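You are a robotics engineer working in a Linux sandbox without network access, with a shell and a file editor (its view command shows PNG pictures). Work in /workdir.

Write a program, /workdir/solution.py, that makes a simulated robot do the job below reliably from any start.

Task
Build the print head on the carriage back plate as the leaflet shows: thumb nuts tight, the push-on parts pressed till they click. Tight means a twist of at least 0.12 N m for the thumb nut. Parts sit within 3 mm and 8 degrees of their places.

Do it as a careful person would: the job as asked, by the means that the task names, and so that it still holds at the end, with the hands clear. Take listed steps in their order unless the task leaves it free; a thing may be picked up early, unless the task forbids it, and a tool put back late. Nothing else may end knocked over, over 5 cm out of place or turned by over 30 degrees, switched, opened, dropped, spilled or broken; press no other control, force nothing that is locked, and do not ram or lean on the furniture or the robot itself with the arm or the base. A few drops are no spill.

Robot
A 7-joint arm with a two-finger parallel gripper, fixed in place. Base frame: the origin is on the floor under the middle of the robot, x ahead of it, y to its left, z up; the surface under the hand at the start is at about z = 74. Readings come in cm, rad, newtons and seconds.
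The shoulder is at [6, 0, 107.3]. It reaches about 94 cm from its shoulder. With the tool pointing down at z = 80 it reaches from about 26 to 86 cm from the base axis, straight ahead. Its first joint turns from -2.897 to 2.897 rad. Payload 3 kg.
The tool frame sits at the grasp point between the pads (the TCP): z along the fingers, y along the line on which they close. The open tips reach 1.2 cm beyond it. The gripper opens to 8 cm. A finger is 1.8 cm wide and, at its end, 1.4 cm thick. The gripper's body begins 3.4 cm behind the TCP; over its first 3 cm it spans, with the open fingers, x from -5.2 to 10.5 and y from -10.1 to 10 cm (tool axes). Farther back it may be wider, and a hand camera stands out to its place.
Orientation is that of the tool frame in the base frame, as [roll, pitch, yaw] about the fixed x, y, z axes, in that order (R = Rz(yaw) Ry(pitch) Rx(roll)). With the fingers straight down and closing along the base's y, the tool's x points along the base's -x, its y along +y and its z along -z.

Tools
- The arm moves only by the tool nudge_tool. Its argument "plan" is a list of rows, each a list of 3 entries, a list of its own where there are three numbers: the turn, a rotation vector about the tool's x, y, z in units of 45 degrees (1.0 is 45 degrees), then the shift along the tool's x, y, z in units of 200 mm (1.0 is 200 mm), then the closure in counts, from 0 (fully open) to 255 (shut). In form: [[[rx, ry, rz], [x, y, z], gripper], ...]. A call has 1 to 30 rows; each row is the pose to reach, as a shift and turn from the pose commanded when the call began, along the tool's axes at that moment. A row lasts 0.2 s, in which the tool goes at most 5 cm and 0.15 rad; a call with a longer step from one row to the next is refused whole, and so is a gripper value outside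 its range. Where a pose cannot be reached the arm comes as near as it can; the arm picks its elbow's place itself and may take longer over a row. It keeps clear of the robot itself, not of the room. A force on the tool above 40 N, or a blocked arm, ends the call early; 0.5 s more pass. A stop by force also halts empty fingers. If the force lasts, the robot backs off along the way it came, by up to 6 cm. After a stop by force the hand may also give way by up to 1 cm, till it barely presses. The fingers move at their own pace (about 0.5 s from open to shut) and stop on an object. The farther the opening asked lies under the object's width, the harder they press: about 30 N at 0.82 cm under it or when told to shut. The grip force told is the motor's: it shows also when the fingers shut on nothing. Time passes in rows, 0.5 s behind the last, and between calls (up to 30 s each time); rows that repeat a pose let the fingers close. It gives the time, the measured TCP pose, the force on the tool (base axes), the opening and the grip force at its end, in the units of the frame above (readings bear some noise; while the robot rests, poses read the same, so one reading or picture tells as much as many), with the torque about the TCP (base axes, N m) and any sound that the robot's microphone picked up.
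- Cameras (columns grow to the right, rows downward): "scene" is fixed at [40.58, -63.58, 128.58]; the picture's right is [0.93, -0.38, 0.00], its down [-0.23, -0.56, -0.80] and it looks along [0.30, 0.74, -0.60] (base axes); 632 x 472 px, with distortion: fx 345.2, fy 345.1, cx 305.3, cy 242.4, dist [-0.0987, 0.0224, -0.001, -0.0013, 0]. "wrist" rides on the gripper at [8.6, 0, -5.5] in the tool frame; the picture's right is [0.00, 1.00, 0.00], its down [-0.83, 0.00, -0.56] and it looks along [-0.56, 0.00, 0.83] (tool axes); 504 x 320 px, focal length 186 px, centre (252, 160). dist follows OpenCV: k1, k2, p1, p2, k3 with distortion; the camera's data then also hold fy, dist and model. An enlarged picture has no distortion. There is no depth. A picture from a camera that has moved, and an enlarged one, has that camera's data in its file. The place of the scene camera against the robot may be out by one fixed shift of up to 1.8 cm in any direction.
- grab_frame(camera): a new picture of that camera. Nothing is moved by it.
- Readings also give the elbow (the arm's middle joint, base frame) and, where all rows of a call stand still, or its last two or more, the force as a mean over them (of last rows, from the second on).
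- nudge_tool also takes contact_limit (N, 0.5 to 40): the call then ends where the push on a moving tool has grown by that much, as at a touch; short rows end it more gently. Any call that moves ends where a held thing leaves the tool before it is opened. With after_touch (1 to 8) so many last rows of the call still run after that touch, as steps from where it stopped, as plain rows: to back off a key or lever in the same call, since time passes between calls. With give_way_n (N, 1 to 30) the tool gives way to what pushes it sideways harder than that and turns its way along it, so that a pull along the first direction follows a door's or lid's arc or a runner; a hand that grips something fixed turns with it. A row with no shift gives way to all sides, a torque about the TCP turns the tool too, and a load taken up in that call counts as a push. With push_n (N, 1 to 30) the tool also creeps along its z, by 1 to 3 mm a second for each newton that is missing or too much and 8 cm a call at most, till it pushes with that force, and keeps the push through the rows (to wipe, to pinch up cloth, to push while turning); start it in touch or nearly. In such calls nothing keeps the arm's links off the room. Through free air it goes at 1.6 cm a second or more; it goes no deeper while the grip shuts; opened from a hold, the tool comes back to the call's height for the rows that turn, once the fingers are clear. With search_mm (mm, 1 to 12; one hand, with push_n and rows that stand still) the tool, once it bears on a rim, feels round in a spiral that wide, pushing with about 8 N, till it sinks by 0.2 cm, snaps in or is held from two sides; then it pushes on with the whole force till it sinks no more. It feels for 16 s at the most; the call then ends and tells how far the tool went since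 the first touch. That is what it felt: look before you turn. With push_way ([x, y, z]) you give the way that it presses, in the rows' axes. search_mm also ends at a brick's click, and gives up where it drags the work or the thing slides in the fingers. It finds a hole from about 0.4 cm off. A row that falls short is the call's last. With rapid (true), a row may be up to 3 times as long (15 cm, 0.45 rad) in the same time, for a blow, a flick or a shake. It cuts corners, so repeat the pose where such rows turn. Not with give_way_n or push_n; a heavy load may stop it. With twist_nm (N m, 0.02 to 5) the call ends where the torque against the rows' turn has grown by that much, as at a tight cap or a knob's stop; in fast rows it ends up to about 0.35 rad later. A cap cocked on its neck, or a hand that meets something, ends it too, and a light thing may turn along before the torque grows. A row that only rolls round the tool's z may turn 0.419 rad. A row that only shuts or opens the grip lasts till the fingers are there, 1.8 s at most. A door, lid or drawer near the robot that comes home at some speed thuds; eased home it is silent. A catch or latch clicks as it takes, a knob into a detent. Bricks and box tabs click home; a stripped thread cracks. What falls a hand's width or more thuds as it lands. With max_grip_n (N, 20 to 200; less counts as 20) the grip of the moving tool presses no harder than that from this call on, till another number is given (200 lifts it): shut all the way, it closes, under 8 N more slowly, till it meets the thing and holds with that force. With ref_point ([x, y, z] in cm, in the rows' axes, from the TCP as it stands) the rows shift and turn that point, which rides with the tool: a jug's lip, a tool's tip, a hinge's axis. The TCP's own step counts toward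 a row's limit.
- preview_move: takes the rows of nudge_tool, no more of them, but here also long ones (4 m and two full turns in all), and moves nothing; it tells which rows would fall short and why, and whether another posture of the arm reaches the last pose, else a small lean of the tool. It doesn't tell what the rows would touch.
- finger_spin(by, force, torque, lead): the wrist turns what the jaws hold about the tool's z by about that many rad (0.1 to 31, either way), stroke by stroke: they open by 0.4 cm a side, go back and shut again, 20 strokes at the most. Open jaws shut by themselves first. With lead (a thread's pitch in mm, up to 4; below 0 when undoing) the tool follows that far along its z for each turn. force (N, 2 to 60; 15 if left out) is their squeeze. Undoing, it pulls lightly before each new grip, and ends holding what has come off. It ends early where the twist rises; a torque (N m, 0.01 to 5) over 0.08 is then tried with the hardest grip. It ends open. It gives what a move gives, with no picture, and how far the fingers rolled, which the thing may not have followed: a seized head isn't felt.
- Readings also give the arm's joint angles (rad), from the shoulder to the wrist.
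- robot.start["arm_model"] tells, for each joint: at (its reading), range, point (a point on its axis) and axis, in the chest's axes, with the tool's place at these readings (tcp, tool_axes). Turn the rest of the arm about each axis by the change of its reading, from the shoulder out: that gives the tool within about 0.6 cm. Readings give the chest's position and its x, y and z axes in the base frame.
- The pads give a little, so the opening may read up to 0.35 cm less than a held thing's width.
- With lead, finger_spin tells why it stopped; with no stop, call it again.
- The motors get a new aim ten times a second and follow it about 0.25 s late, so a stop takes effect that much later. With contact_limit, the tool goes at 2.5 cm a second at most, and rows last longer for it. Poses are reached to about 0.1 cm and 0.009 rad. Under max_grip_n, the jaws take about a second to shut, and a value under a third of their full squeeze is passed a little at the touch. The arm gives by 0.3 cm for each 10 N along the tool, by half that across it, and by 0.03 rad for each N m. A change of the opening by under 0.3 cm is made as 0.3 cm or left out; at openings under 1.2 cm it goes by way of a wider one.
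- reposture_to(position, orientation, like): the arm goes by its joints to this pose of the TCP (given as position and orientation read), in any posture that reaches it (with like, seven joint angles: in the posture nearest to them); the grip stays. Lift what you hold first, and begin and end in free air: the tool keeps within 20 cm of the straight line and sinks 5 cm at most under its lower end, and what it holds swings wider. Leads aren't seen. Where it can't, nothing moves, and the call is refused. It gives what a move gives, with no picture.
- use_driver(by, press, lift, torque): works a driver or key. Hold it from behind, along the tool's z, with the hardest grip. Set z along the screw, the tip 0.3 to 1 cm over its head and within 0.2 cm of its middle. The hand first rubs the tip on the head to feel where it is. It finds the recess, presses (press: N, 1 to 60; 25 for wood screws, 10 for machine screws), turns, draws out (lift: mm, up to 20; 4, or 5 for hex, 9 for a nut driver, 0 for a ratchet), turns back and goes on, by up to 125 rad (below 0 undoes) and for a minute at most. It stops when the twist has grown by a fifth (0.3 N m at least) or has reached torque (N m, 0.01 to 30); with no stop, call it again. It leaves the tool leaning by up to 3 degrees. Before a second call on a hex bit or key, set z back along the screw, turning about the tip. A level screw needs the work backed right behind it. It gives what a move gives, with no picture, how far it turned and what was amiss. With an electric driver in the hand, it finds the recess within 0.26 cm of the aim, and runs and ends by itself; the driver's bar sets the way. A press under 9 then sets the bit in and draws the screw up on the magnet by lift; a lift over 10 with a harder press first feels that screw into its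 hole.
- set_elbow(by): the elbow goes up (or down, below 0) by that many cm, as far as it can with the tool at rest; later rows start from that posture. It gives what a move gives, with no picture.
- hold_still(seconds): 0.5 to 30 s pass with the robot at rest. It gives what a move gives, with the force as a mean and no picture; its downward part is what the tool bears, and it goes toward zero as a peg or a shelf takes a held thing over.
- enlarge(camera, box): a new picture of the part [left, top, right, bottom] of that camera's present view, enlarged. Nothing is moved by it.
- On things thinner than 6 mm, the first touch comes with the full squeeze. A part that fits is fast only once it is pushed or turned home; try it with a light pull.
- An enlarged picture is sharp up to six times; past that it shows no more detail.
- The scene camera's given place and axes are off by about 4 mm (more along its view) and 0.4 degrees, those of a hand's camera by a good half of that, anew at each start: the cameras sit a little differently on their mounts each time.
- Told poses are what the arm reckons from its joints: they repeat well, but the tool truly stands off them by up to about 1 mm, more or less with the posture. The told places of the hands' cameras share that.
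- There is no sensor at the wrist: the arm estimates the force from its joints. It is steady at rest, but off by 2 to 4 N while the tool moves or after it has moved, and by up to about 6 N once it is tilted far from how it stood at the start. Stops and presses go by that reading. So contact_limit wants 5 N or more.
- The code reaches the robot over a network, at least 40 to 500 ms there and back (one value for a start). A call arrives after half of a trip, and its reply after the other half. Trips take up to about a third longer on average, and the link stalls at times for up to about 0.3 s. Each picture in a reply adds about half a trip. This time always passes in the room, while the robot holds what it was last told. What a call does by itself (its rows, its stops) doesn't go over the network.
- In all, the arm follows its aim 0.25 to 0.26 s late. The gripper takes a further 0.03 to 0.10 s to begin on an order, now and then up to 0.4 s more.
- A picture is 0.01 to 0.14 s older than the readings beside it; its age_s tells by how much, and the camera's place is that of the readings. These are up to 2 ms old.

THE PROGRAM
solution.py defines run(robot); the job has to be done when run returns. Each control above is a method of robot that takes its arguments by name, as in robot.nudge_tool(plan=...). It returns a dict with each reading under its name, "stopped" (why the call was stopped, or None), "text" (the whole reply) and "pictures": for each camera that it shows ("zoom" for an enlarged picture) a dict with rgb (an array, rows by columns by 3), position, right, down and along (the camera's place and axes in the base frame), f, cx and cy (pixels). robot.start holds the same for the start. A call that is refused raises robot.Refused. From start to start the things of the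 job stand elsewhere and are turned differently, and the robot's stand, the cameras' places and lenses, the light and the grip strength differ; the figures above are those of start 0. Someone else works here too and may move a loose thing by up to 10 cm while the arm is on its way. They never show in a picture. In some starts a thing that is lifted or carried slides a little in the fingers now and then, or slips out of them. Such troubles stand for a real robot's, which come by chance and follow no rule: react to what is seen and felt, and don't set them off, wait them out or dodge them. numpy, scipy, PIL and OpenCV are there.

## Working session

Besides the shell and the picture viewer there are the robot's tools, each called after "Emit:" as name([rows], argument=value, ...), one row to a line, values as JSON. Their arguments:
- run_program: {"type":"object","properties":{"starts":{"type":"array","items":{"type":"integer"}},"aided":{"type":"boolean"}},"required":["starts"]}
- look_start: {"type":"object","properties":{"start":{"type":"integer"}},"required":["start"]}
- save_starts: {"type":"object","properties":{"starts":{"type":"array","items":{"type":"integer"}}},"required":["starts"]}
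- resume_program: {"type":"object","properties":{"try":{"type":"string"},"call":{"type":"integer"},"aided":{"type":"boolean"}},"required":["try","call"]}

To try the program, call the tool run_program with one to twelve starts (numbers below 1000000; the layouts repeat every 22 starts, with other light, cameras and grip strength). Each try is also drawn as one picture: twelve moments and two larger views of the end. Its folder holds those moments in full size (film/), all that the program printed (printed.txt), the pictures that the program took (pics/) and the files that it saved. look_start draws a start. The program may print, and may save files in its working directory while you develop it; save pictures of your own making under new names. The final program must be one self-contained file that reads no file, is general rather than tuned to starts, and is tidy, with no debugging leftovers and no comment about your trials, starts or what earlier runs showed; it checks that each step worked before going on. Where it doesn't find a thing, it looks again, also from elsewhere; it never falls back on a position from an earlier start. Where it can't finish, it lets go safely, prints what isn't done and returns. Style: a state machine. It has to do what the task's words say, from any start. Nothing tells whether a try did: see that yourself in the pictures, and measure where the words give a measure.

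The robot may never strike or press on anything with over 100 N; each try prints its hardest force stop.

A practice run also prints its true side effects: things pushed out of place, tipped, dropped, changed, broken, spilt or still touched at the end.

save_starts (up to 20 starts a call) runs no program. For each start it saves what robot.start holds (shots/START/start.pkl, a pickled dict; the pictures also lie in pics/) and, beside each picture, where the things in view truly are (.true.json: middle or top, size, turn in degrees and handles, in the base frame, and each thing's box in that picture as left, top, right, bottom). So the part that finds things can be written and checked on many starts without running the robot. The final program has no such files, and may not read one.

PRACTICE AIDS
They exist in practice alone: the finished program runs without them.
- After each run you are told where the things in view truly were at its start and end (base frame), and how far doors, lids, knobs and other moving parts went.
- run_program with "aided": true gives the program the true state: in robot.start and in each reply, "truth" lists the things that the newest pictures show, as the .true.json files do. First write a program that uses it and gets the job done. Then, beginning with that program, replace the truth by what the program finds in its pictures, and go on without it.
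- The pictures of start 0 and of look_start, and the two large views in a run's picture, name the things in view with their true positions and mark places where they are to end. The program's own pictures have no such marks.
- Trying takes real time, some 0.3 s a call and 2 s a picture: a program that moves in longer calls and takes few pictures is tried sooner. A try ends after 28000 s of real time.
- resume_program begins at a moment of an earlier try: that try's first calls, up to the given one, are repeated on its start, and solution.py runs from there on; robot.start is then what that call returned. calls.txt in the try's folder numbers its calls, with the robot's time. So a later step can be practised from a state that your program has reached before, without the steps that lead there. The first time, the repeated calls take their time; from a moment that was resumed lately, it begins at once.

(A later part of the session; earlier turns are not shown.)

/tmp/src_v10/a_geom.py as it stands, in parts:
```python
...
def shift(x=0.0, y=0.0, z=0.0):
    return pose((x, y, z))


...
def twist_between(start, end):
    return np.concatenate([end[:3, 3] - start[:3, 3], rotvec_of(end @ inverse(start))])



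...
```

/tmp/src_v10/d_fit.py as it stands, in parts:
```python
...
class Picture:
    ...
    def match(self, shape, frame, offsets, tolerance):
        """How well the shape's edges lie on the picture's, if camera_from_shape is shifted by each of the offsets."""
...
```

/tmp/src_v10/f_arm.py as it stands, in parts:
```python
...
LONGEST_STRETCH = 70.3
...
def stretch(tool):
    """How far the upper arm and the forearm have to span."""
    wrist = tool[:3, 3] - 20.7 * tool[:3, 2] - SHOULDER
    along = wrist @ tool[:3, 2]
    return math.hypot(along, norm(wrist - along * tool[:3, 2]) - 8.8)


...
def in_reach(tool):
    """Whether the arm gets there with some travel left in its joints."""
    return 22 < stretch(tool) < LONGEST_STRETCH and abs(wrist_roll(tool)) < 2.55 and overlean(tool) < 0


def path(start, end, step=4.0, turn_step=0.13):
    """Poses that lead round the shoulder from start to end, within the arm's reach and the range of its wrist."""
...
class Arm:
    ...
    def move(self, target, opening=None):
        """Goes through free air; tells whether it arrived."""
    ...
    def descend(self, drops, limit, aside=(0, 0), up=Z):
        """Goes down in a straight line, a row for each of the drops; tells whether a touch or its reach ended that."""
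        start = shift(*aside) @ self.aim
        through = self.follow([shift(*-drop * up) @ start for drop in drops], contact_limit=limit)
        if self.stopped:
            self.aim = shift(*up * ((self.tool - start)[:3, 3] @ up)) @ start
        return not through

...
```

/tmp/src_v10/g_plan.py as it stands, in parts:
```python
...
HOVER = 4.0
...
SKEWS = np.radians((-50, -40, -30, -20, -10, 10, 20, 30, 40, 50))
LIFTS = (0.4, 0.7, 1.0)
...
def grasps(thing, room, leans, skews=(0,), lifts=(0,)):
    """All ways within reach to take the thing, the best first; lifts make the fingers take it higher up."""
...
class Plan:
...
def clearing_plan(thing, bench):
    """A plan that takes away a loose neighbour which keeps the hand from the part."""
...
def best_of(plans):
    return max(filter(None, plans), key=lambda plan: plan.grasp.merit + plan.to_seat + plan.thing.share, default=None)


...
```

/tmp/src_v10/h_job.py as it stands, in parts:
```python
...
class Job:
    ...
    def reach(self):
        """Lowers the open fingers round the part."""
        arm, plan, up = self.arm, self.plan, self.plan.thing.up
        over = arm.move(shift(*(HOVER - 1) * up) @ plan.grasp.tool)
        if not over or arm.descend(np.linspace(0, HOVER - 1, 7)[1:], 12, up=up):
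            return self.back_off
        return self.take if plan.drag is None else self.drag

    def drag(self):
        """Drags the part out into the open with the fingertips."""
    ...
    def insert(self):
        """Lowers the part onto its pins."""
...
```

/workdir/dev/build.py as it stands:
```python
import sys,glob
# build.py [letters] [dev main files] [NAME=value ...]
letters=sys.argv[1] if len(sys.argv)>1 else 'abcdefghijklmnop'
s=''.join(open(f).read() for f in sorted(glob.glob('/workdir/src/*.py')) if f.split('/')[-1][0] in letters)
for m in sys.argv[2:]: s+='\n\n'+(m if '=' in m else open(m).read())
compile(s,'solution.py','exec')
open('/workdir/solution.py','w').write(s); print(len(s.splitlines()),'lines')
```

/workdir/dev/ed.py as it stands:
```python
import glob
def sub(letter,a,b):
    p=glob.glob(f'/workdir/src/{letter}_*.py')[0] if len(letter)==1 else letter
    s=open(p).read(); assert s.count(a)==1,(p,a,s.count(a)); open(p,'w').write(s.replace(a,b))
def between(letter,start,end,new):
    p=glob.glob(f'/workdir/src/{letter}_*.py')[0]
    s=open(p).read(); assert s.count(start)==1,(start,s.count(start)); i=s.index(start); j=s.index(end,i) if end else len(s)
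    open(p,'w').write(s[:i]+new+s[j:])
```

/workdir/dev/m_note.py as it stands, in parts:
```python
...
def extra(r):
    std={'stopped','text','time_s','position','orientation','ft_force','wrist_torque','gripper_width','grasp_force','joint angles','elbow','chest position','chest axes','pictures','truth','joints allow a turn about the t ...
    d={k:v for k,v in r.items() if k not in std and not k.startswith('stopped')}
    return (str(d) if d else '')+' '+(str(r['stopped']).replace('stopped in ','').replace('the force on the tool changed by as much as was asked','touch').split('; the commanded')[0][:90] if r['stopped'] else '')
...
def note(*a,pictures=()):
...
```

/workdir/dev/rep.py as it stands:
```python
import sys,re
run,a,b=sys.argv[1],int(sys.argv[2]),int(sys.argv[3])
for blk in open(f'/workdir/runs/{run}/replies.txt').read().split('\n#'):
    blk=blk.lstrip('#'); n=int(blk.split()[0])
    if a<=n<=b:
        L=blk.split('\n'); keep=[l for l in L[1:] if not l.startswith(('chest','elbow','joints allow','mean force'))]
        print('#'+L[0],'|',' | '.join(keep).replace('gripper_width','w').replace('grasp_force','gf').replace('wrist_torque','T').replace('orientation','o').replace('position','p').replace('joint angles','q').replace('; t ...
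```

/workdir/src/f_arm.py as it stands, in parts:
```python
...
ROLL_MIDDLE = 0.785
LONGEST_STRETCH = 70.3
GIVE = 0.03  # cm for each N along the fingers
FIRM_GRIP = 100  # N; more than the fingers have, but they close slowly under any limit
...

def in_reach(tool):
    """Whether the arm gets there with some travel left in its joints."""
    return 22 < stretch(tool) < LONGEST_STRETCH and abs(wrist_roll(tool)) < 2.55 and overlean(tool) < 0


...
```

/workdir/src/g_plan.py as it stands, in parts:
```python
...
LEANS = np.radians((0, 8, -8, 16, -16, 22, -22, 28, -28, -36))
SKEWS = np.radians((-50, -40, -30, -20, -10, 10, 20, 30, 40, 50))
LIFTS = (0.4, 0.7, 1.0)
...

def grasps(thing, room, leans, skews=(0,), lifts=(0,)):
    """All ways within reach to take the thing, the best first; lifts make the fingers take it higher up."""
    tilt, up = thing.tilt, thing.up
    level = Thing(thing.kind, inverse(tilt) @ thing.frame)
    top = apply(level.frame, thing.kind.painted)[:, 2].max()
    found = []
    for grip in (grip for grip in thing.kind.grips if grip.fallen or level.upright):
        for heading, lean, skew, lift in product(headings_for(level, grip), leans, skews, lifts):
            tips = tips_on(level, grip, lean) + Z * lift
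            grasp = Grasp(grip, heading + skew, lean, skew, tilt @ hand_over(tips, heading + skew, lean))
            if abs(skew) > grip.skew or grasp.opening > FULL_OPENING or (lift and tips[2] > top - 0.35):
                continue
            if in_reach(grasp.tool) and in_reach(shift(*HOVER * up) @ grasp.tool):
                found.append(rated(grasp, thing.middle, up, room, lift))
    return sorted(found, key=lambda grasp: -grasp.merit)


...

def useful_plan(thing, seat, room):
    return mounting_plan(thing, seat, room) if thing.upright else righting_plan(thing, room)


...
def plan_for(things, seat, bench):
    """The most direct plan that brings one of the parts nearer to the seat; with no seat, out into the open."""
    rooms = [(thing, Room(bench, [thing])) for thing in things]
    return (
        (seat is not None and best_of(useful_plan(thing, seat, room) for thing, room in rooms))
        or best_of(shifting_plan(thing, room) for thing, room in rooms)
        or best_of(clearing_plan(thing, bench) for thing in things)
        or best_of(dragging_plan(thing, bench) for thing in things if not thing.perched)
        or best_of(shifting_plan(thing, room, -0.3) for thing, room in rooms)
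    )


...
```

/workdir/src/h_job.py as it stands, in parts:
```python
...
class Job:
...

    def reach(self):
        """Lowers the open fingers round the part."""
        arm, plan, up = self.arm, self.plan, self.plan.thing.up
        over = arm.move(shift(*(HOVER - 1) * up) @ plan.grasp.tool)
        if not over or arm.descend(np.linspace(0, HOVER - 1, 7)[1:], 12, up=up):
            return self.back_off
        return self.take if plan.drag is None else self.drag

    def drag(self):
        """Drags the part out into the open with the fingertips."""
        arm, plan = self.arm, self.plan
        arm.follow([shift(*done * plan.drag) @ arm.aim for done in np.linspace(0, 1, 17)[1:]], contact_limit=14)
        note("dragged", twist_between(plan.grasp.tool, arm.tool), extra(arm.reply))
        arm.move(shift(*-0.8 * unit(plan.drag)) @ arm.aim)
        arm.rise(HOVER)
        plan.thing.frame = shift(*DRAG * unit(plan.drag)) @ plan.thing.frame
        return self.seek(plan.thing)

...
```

```bash
cd /workdir && python3 - <<'EOF'
import glob,re,numpy as np
rows=[]
for f in sorted(glob.glob('runs/02[0-4]*/log.txt')+glob.glob('runs/03[5-7]*/log.txt')+glob.glob('runs/042*/log.txt')):
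    g=[float(l.split()[3]) for l in open(f) if ' gripped ' in l and re.match(r'[\d.]+$',l.split()[3])]
    L=[re.sub(r' \[.*','',l.strip().split('LOST ')[1]) for l in open(f) if ' LOST ' in l]
    if g: rows.append((np.median(g),f[5:-8],len(g),L))
for r in sorted(rows): print(f'{r[0]:.1f}',r[1],r[2],r[3] or '',end=' || ')
EOF
python3 dev/rep.py 042_start221 440 475 | grep -B4 -A1 "left the tool"; python3 dev/rep.py 037_start210 400 520 | grep -B4 "left the tool"
```

```text
24.0 042_start213 27  || 24.0 042_start220 26  || 25.9 037_start203 23  || 26.1 037_start208 28  || 26.9 020_start10 15  || 26.9 035_start171 26  || 27.0 024_start10 32 ['wheel', 'thumb nut'] || 27.1 037_start206 24  || 27.1 021_start10 23 ['front plate', 'yellow duct'] || 27.9 042_start214 24  || 28.0 021_start13 24  || 28.0 042_start215 28  || 28.1 042_start222 24 ['thumb nut'] || 28.1 042_start221 29 ['spacer', 'hot end'] || 28.9 035_start142 34 ['spacer', 'hot end'] || 28.9 037_start210 26 ['hot end'] || 29.1 036_start142 2  || 29.1 042_start216 27 ['green duct', 'shroud', 'shroud'] || 29.9 037_start200 24  || 30.0 024_start17 26  || 30.0 037_start209 25  || 30.1 035_start139 24  || 30.1 042_start212 27  || 30.9 020_start5 31 ['hot end'] || 30.9 035_start141 27  || 31.0 020_start7 26 ['wheel', 'clamp'] || 31.0 021_start5 5 ['spacer'] || 32.0 035_start113 24  || 32.0 020_start8 26  || 33.0 037_start205 24  || 34.0 037_start204 30  || 34.0 042_start223 25 ['thumb nut'] || 34.1 024_start18 26  || 34.8 042_start225 3  || 34.9 037_start211 25  || 35.0 035_start6 30  || 35.8 035_start162 24  || 35.9 042_start224 25 ['spacer'] || 36.0 042_start217 23  || 38.0 037_start201 26  || 39.1 020_start2 29  || 39.9 021_start12 25  || 40.0 035_start167 26  || 40.0 024_start16 24  || 41.0 021_start9 28  || 41.0 037_start207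 32 ['thumb nut'] || 41.1 024_start15 29  || 42.0 020_start11 25  || 42.9 024_start14 29  || 43.0 021_start14 24 ['thumb nut'] || 44.0 037_start202 23  || #440 nudge_tool {'plan': 2} | time_s: 765.1 | p: [68.71, -7.36, 80.95] | o: [-3.137, 0.0, 2.963] | ft_force: [-1.1, 1.4, -1.1] | T: [-0.02, -0.1, -0.22] | w: 2.08 | gf: 28.1 | q: [0.52, 0.785, -0.679, 1.852, 0.693, 0.759, -0.365]
#441 nudge_tool {'plan': 3} | time_s: 766.6 | p: [62.55, -11.49, 80.99] | o: [3.14, -0.002, 2.679] | ft_force: [0.0, 1.0, 0.4] | T: [0.05, 0.05, -0.13] | w: 0.0 | gf: 22.1 | q: [0.565, 0.7, -0.757, 2.061, 0.773, 0.689, -0.244] | stopped in row 3: the held thing left the tool
#442 nudge_tool {'plan': 5} | time_s: 768.3 | p: [63.93, -11.36, 93.57] | o: [3.14, 0.002, -3.037] | ft_force: [-1.6, -0.2, -1.3] | T: [0.04, -0.09, -0.19] | w: 7.98 | gf: 0.0 | q: [0.632, 0.442, -0.873, 2.035, 0.449, 0.862, -0.599]
```

```bash
cd /workdir && python3 - <<'EOF'
import sys; sys.path.insert(0,'dev')
from ed import *
sub('f','LONGEST_STRETCH = 70.3\n','LONGEST_STRETCH = 70.3  # with some travel left in the elbow\nFULL_STRETCH = 71.5\n')
sub('f','''def in_reach(tool):
    """Whether the arm gets there with some travel left in its joints."""
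    return 22 < stretch(tool) < LONGEST_STRETCH and''','''def in_reach(tool, longest=LONGEST_STRETCH):
    """Whether the arm gets there with some travel left in its joints."""
    return 22 < stretch(tool) < longest and''')
sub('g','def grasps(thing, room, leans, skews=(0,), lifts=(0,)):','def grasps(thing, room, leans, skews=(0,), lifts=(0,), longest=LONGEST_STRETCH):')
sub('g','if in_reach(grasp.tool) and in_reach(shift(*HOVER * up) @ grasp.tool):','if in_reach(grasp.tool, longest) and in_reach(shift(*HOVER * up) @ grasp.tool, longest):')
sub('g','SKEWS = np.radians','FAR_LEANS = np.radians((22, 28, -22, -28, -36, -42))\nSKEWS = np.radians')
sub('g','''def useful_plan(''','''def straining_plan(thing, room):
    """A plan that takes a far part with the arm all but straight."""
    found = grasps(thing, room, FAR_LEANS, (0, *SKEWS), (0, *LIFTS), FULL_STRETCH)
    return next((Plan(thing, grasp, to_seat=False) for grasp in found if grasp.room >= 0.2), None)


def useful_plan(''')
sub('g','''        or best_of(clearing_plan(thing, bench) for thing in things)
''','''        or best_of(clearing_plan(thing, bench) for thing in things)
        or best_of(straining_plan(thing, room) for thing, room in rooms)
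''')
between('h','    def reach(self):','    def drag(self):','''    def reach(self):
        """Lowers the open fingers round the part; it takes two touches to stop that, as one may be spurious."""
        arm, plan, up = self.arm, self.plan, self.plan.thing.up
        gap = HOVER - 1
        for _ in range(2 if arm.move(shift(*gap * up) @ plan.grasp.tool) else 0):
            arm.descend(np.linspace(0, gap, math.ceil(gap / 0.5) + 1)[1:], 12, up=up)
            gap = (arm.aim - plan.grasp.tool)[:3, 3] @ up
            note("reached", gap, stretch(arm.tool), twist_between(plan.grasp.tool, arm.tool), extra(arm.reply))
            if gap < 0.2:
                return self.take if plan.drag is None else self.drag
        return self.back_off

''')
EOF
python3 dev/build.py abcdefgh dev/m_note.py "RESUME=[('042_start225',84)]" "STOP_AT='wheel'" && time timeout 570 python3 dev/t_cow.py | cut -c1-420
```

```text
2539 lines
042_start222 0.021 thumb nut r=92.7 xy=[-29.2  23.2]; thumb nut r=95.8 xy=[-33.9  23.7]; thumb nut r=92.1 xy=[-34.5  18.7]; thumb nut r=92.3 xy=[-38.5  15.7]; thumb nut r=89.9 xy=[-25.4  22.2]
042_start223 0.034 guard r=92.9 xy=[-26.   24.1]; guard r=91.7 xy=[-30.  21.]; guard r=94.7 xy=[-35.   21.7]; guard r=90.5 xy=[-34.9  16.9]; guard r=87.6 xy=[-35.4  13.3]; yellow duct r=85.3 xy=[27.5 22.3]; yellow duct r=87.1 xy=[24.  24.8]
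042_start224 0.027 wheel r=90.4 xy=[-23.8  28.7]; wheel r=92.8 xy=[-28.5  29.2]; wheel r=88.5 xy=[-29.1  24.2]; green duct r=80.1 xy=[26.  24.4]; green duct r=82.4 xy=[30.7 25.7]
042_start225 0.011 spacer r=87.7 xy=[-24.2  27.7]; spacer r=90.0 xy=[-28.5  28.4]
037_start204 0.043 thumb nut r=90.4 xy=[-7.  21.2]; thumb nut r=91.2 xy=[-10.9  20.9]; thumb nut r=89.0 xy=[-13.   17.9]; wheel r=88.7 xy=[-9.5 18.7]; wheel r=93.9 xy=[-19.9  20.6]; wheel r=89.7 xy=[-19.9  16.1]; hot end r=88.7 xy=[19.8 22.3]
037_start205 0.021 clamp r=89.9 xy=[28.7 27.7]; clamp r=88.8 xy=[24.2 27.1]; green duct r=88.7 xy=[30.7 26.2]
037_start207 0.043 fan r=91.4 xy=[-18.9  15.4]; fan r=91.9 xy=[-22.7  13.4]; fan r=88.8 xy=[-23.5   9. ]; shroud r=78.4 xy=[40.  16.4]; green duct r=85.2 xy=[25.5 23.6]
037_start208 0.008 hot end r=90.3 xy=[25.5 25.3]
037_start209 0.013 fan r=90.5 xy=[-27.5  24.8]; fan r=88.8 xy=[-30.2  22. ]
037_start210 0.017 green duct r=81.7 xy=[30.7 24.9]; green duct r=78.9 xy=[43.5 17.6]
042_start212 0.005 spacer r=91.4 xy=[-26.2  23.5]
042_start213 0.015 wheel r=92.9 xy=[-25.5  22.4]; wheel r=91.6 xy=[-28.2  19. ]; wheel r=89.3 xy=[-29.8  14.8]
042_start215 0.033 thumb nut r=91.7 xy=[-27.5  22.1]; thumb nut r=90.4 xy=[-30.2  19.4]; wheel r=89.5 xy=[-24.1  21.2]; wheel r=89.2 xy=[-27.8  19.3]
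042_start216 0.041 clamp r=87.9 xy=[-19.8  16.9]; clamp r=91.0 xy=[-24.1  17.5]; clamp r=88.7 xy=[-25.6  13.4]; clamp r=87.2 xy=[-27.1  10.1]; shroud r=90.1 xy=[24.2 35.2]; shroud r=84.2 xy=[29.9 29.6]; shroud r=87.2 xy=[27.8 32.6]
042_start220 0.026 thumb nut r=89.0 xy=[-30.2  21.2]; green duct r=83.7 xy=[27.7 28.4]; green duct r=84.7 xy=[23.3 29.9]; green duct r=84.6 xy=[31.4 28.7]
mean 0.017902958152958153
real	0m21.102s
user	0m41.306s
sys	0m0.442s
```

Emit:
resume_program(try="042_start225", call=84)

```text
start 225: the program ran to its end; ended at 203 s after 58 calls; force stops 0; side effects: none; picture: runs/043_start225/film.png
truly, at the start (base frame, cm): carriage wheel middle [71.2, -2.0, 74.5], turned -57.0 degrees; wheel spacer middle [45.8, 12.7, 74.5], turned 140.0 degrees; carriage wheel middle [49.4, 24.9, 74.5], turned -27.0 degrees; carriage wheel middle [49.9, 8.0, 74.5], turned 70.0 degrees; wheel spacer middle [49.5, 20.1, 74.5], turned -19.0 degrees; carriage wheel middle [64.4, 24.3, 74.5], turned 176.0 degrees; carriage front plate middle [52.7, -13.1, 75.4], turned -92.0 degrees; hot end middle [75.4, 21.1, 75.1], turned 135.0 degrees; hot end fan middle [75.0, 12.8, 74.5], turned -167.0 degrees; thumb nut middle [42.8, -0.4, 74.6], turned -1.0 degrees; thumb nut middle [71.5, 3.1, 74.6], turned -67.0 degrees; thumb nut middle [44.0, 18.1, 74.6], turned -53.0 degrees; thumb nut middle [59.8, 24.2, 74.6], turned 161.0 degrees; hot end clamp middle [61.9, -14.7, 74.5], turned 71.0 degrees; fan shroud middle [45.1, -25.6, 76.3], turned -4.0 degrees; fan guard middle [34.6, 15.8, 74.4], turned 64.0 degrees
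truly, at the end (base frame, cm): carriage wheel middle [71.2, -2.0, 74.5], turned -57.0 degrees; wheel spacer middle [64.1, 2.0, 75.5], turned 124.0 degrees; carriage wheel middle [49.4, 24.9, 74.5], turned -27.0 degrees; wheel spacer middle [58.1, 12.2, 75.5], turned 113.0 degrees; carriage wheel middle [64.1, 11.1, 76.5], turned 55.0 degrees; carriage front plate middle [52.7, -13.1, 75.4], turned -92.0 degrees; hot end middle [75.4, 21.1, 75.1], turned 135.0 degrees; hot end fan middle [75.0, 12.8, 74.5], turned -167.0 degrees; thumb nut middle [42.8, -0.4, 74.6], turned -1.0 degrees; thumb nut middle [71.5, 3.1, 74.6], turned -67.0 degrees; thumb nut middle [59.8, 24.2, 74.6], turned 161.0 degrees; hot end clamp middle [61.9, -14.7, 74.5], turned 71.0 degrees; fan shroud middle [45.1, -25.6, 76.3], turned -4.0 degrees; fan guard middle [34.6, 15.8, 74.4], turned 64.0 degrees; yellow air duct middle [71.4, -20.3, 75.1], turned -136.0 degrees; green air duct middle [77.8, -7.4, 75.1], turned 150.0 degrees
done 5 real 125 cpu 3
```

```bash
cd /workdir && cut -c1-200 runs/043_start225/log.txt | head -30; python3 dev/rep.py 043_start225 85 95
```

```text
-- call 84 real 65
122 approach spacer [83.46 39.28 74.50] shift [.00 .00 1.00] 3.14 -0.63 0 1.40
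130 close look 0.79 [.02 .02 .00 .000 .000 -.000] #0
134 reached 0.02 71.17 [-.01 -.00 .04 -.001 .001 .004]  
135 gripped 1.05 34.90 [-.01 -.00 .06 -.001 .001 -.005]
141 held 0.64 [-.03 -.01 -.01 -.000 .000 -.000] [.03 .02 .00] #1
144 set down [54.53 34.48 75.78] True True 1.82 0.01 [.90 -2.10 .60] [.00 -.00 1.00]
-- call 98 real 81
146 approach spacer [54.59 34.49 74.50] seat [.00 -.00 1.00] 1.31 0.00 0 1.40
149 close look 0.74 [-.04 .05 .00 .000 .000 -.000] #2
152 reached 0.01 52.00 [.05 -.03 -.00 -.000 -.002 -.001]  
153 gripped 1.05 35.00 [.05 -.04 -.01 -.000 -.002 -.001]
157 held 1.00 [.01 .00 -.01 -.000 -.001 .000] [.03 .02 .00] #3
157 base back plate 0.98 [120.00] [-.00 .09 .02 -.000 -.000 .000] #4
159 over [.05 -.07 -.04 -.003 .003 -.003]
162 lower 2.51 of 4.02 [.04 .03 2.51 -.002 .004 -.001] [-1.20 -1.50 .30]  row 13: touch
164 base back plate 0.62 [64.00] [.01 -.04 -.00 .000 .000 .000] #5
164 CHECK spacer 0.87 [68.00] [-.00 .04 2.55 .003 -.004 -.000] #6
170 push touch [.04 .04 .02 .004 -.001 -.000]  
172 push 14 [.05 .03 .02 .004 -.001 -.000] [-.10 .50 5.80]  
174 base back plate 0.94 [64.00] [.00 -.01 .00 -.000 -.000 .000] #7
174 CHECK spacer 0.94 [71.00] [-.04 -.05 .11 .004 -.001 .000] #8
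-- call 118 real 102
174 approach wheel [50.07 8.09 74.50] seat [.00 .00 1.00] 1.31 0.00 0 1.40
177 close look 0.96 [-.12 -.05 .00 .000 .000 .000] #9
180 reached 0.00 37.60 [.01 -.06 .04 .000 .000 -.000]  
181 gripped 2.30 35.30 [.00 -.06 .04 .000 .000 .002]
184 held 0.99 [.06 -.00 -.03 .000 -.002 .000] [.03 .02 .00] #10
184 base back plate 0.94 [50.00] [.09 .05 .00 .000 .000 -.000] #11
185 over [-.06 .04 -.04 -.002 .001 .001]
#85 nudge_tool {'plan': 22} | time_s: 128.2 | p: [82.7, 37.88, 84.17] | o: [3.14, -0.541, -0.292] | ft_force: [-0.4, -0.9, 2.0] | T: [0.03, -0.11, 0.09] | w: 2.08 | gf: 0.1 | q: [0.391, 1.218, 0.248, 0.846, -0.838, 0.827, -1.913]
#86 nudge_tool {'plan': 3} | time_s: 129.5 | p: [83.48, 39.29, 82.74] | o: [3.14, -0.633, 0.0] | ft_force: [-0.7, -1.3, 1.6] | T: [0.02, -0.13, 0.15] | w: 2.08 | gf: 0.1 | q: [0.354, 1.236, 0.25, 0.911, -0.927, 0.574, -2.08]
#87 nudge_tool {'plan': 1} | time_s: 130.5 | p: [83.53, 39.31, 79.64] | o: [3.14, -0.627, 0.005] | ft_force: [-1.9, -0.3, 0.7] | T: [0.04, -0.19, -0.03] | w: 2.08 | gf: 0.1 | q: [0.365, 1.321, 0.244, 0.833, -0.92, 0.564, -2.098]
#89 nudge_tool {'plan': 1} | time_s: 131.7 | p: [83.46, 39.34, 78.79] | o: [3.14, -0.628, 0.005] | ft_force: [-1.9, 0.6, 0.8] | T: [-0.11, -0.2, -0.15] | w: 2.08 | gf: 0.1 | q: [0.37, 1.344, 0.239, 0.812, -0.92, 0.559, -2.096]
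#90 nudge_tool {'plan': 6, 'contact_limit': 12} | time_s: 133.6 | p: [83.47, 39.3, 75.76] | o: [3.14, -0.627, 0.005] | ft_force: [-1.1, -0.5, 1.5] | T: [0.14, -0.02, 0.1] | w: 2.08 | gf: 0.1 | q: [0.387, 1.45, 0.237, 0.691, -0.902, 0.56, -2.124]
#91 nudge_tool {'plan': 1, 'max_grip_n': 100} | time_s: 134.7 | p: [83.47, 39.3, 75.78] | o: [3.14, -0.627, -0.004] | ft_force: [-1.2, -0.6, 1.8] | T: [0.13, -0.15, 0.14] | w: 1.05 | gf: 34.9 | q: [0.391, 1.452, 0.234, 0.686, -0.902, 0.567, -2.115]
#92 nudge_tool {'plan': 2} | time_s: 135.8 | p: [83.48, 39.25, 81.11] | o: [3.138, -0.625, -0.004] | ft_force: [0.1, 0.0, 1.0] | T: [-0.02, 0.05, -0.02] | w: 1.05 | gf: 35.2 | q: [0.363, 1.276, 0.239, 0.874, -0.911, 0.571, -2.089]
#93 nudge_tool {'plan': 20} | time_s: 140.5 | p: [54.53, 34.42, 81.09] | o: [-3.14, -0.625, -2.526] | ft_force: [0.5, -0.8, -1.5] | T: [0.11, 0.12, -0.07] | w: 1.05 | gf: 35.5 | q: [0.497, 0.887, 0.161, 1.382, -0.112, 1.51, 0.068]
#94 nudge_tool {'plan': 1} | time_s: 141.4 | p: [54.55, 34.53, 77.68] | o: [3.14, -0.625, -2.52] | ft_force: [1.6, -1.0, -0.6] | T: [0.1, 0.08, -0.02] | w: 1.05 | gf: 34.9 | q: [0.503, 0.953, 0.157, 1.354, -0.119, 1.47, 0.065]
```

```bash
cd /workdir && rm -rf /tmp/src_v11 && cp -r src /tmp/src_v11 && python3 dev/build.py abcdefgh dev/m_note.py DROPS=0.17 ON_JIG=0.45
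```

```text
2539 lines
```

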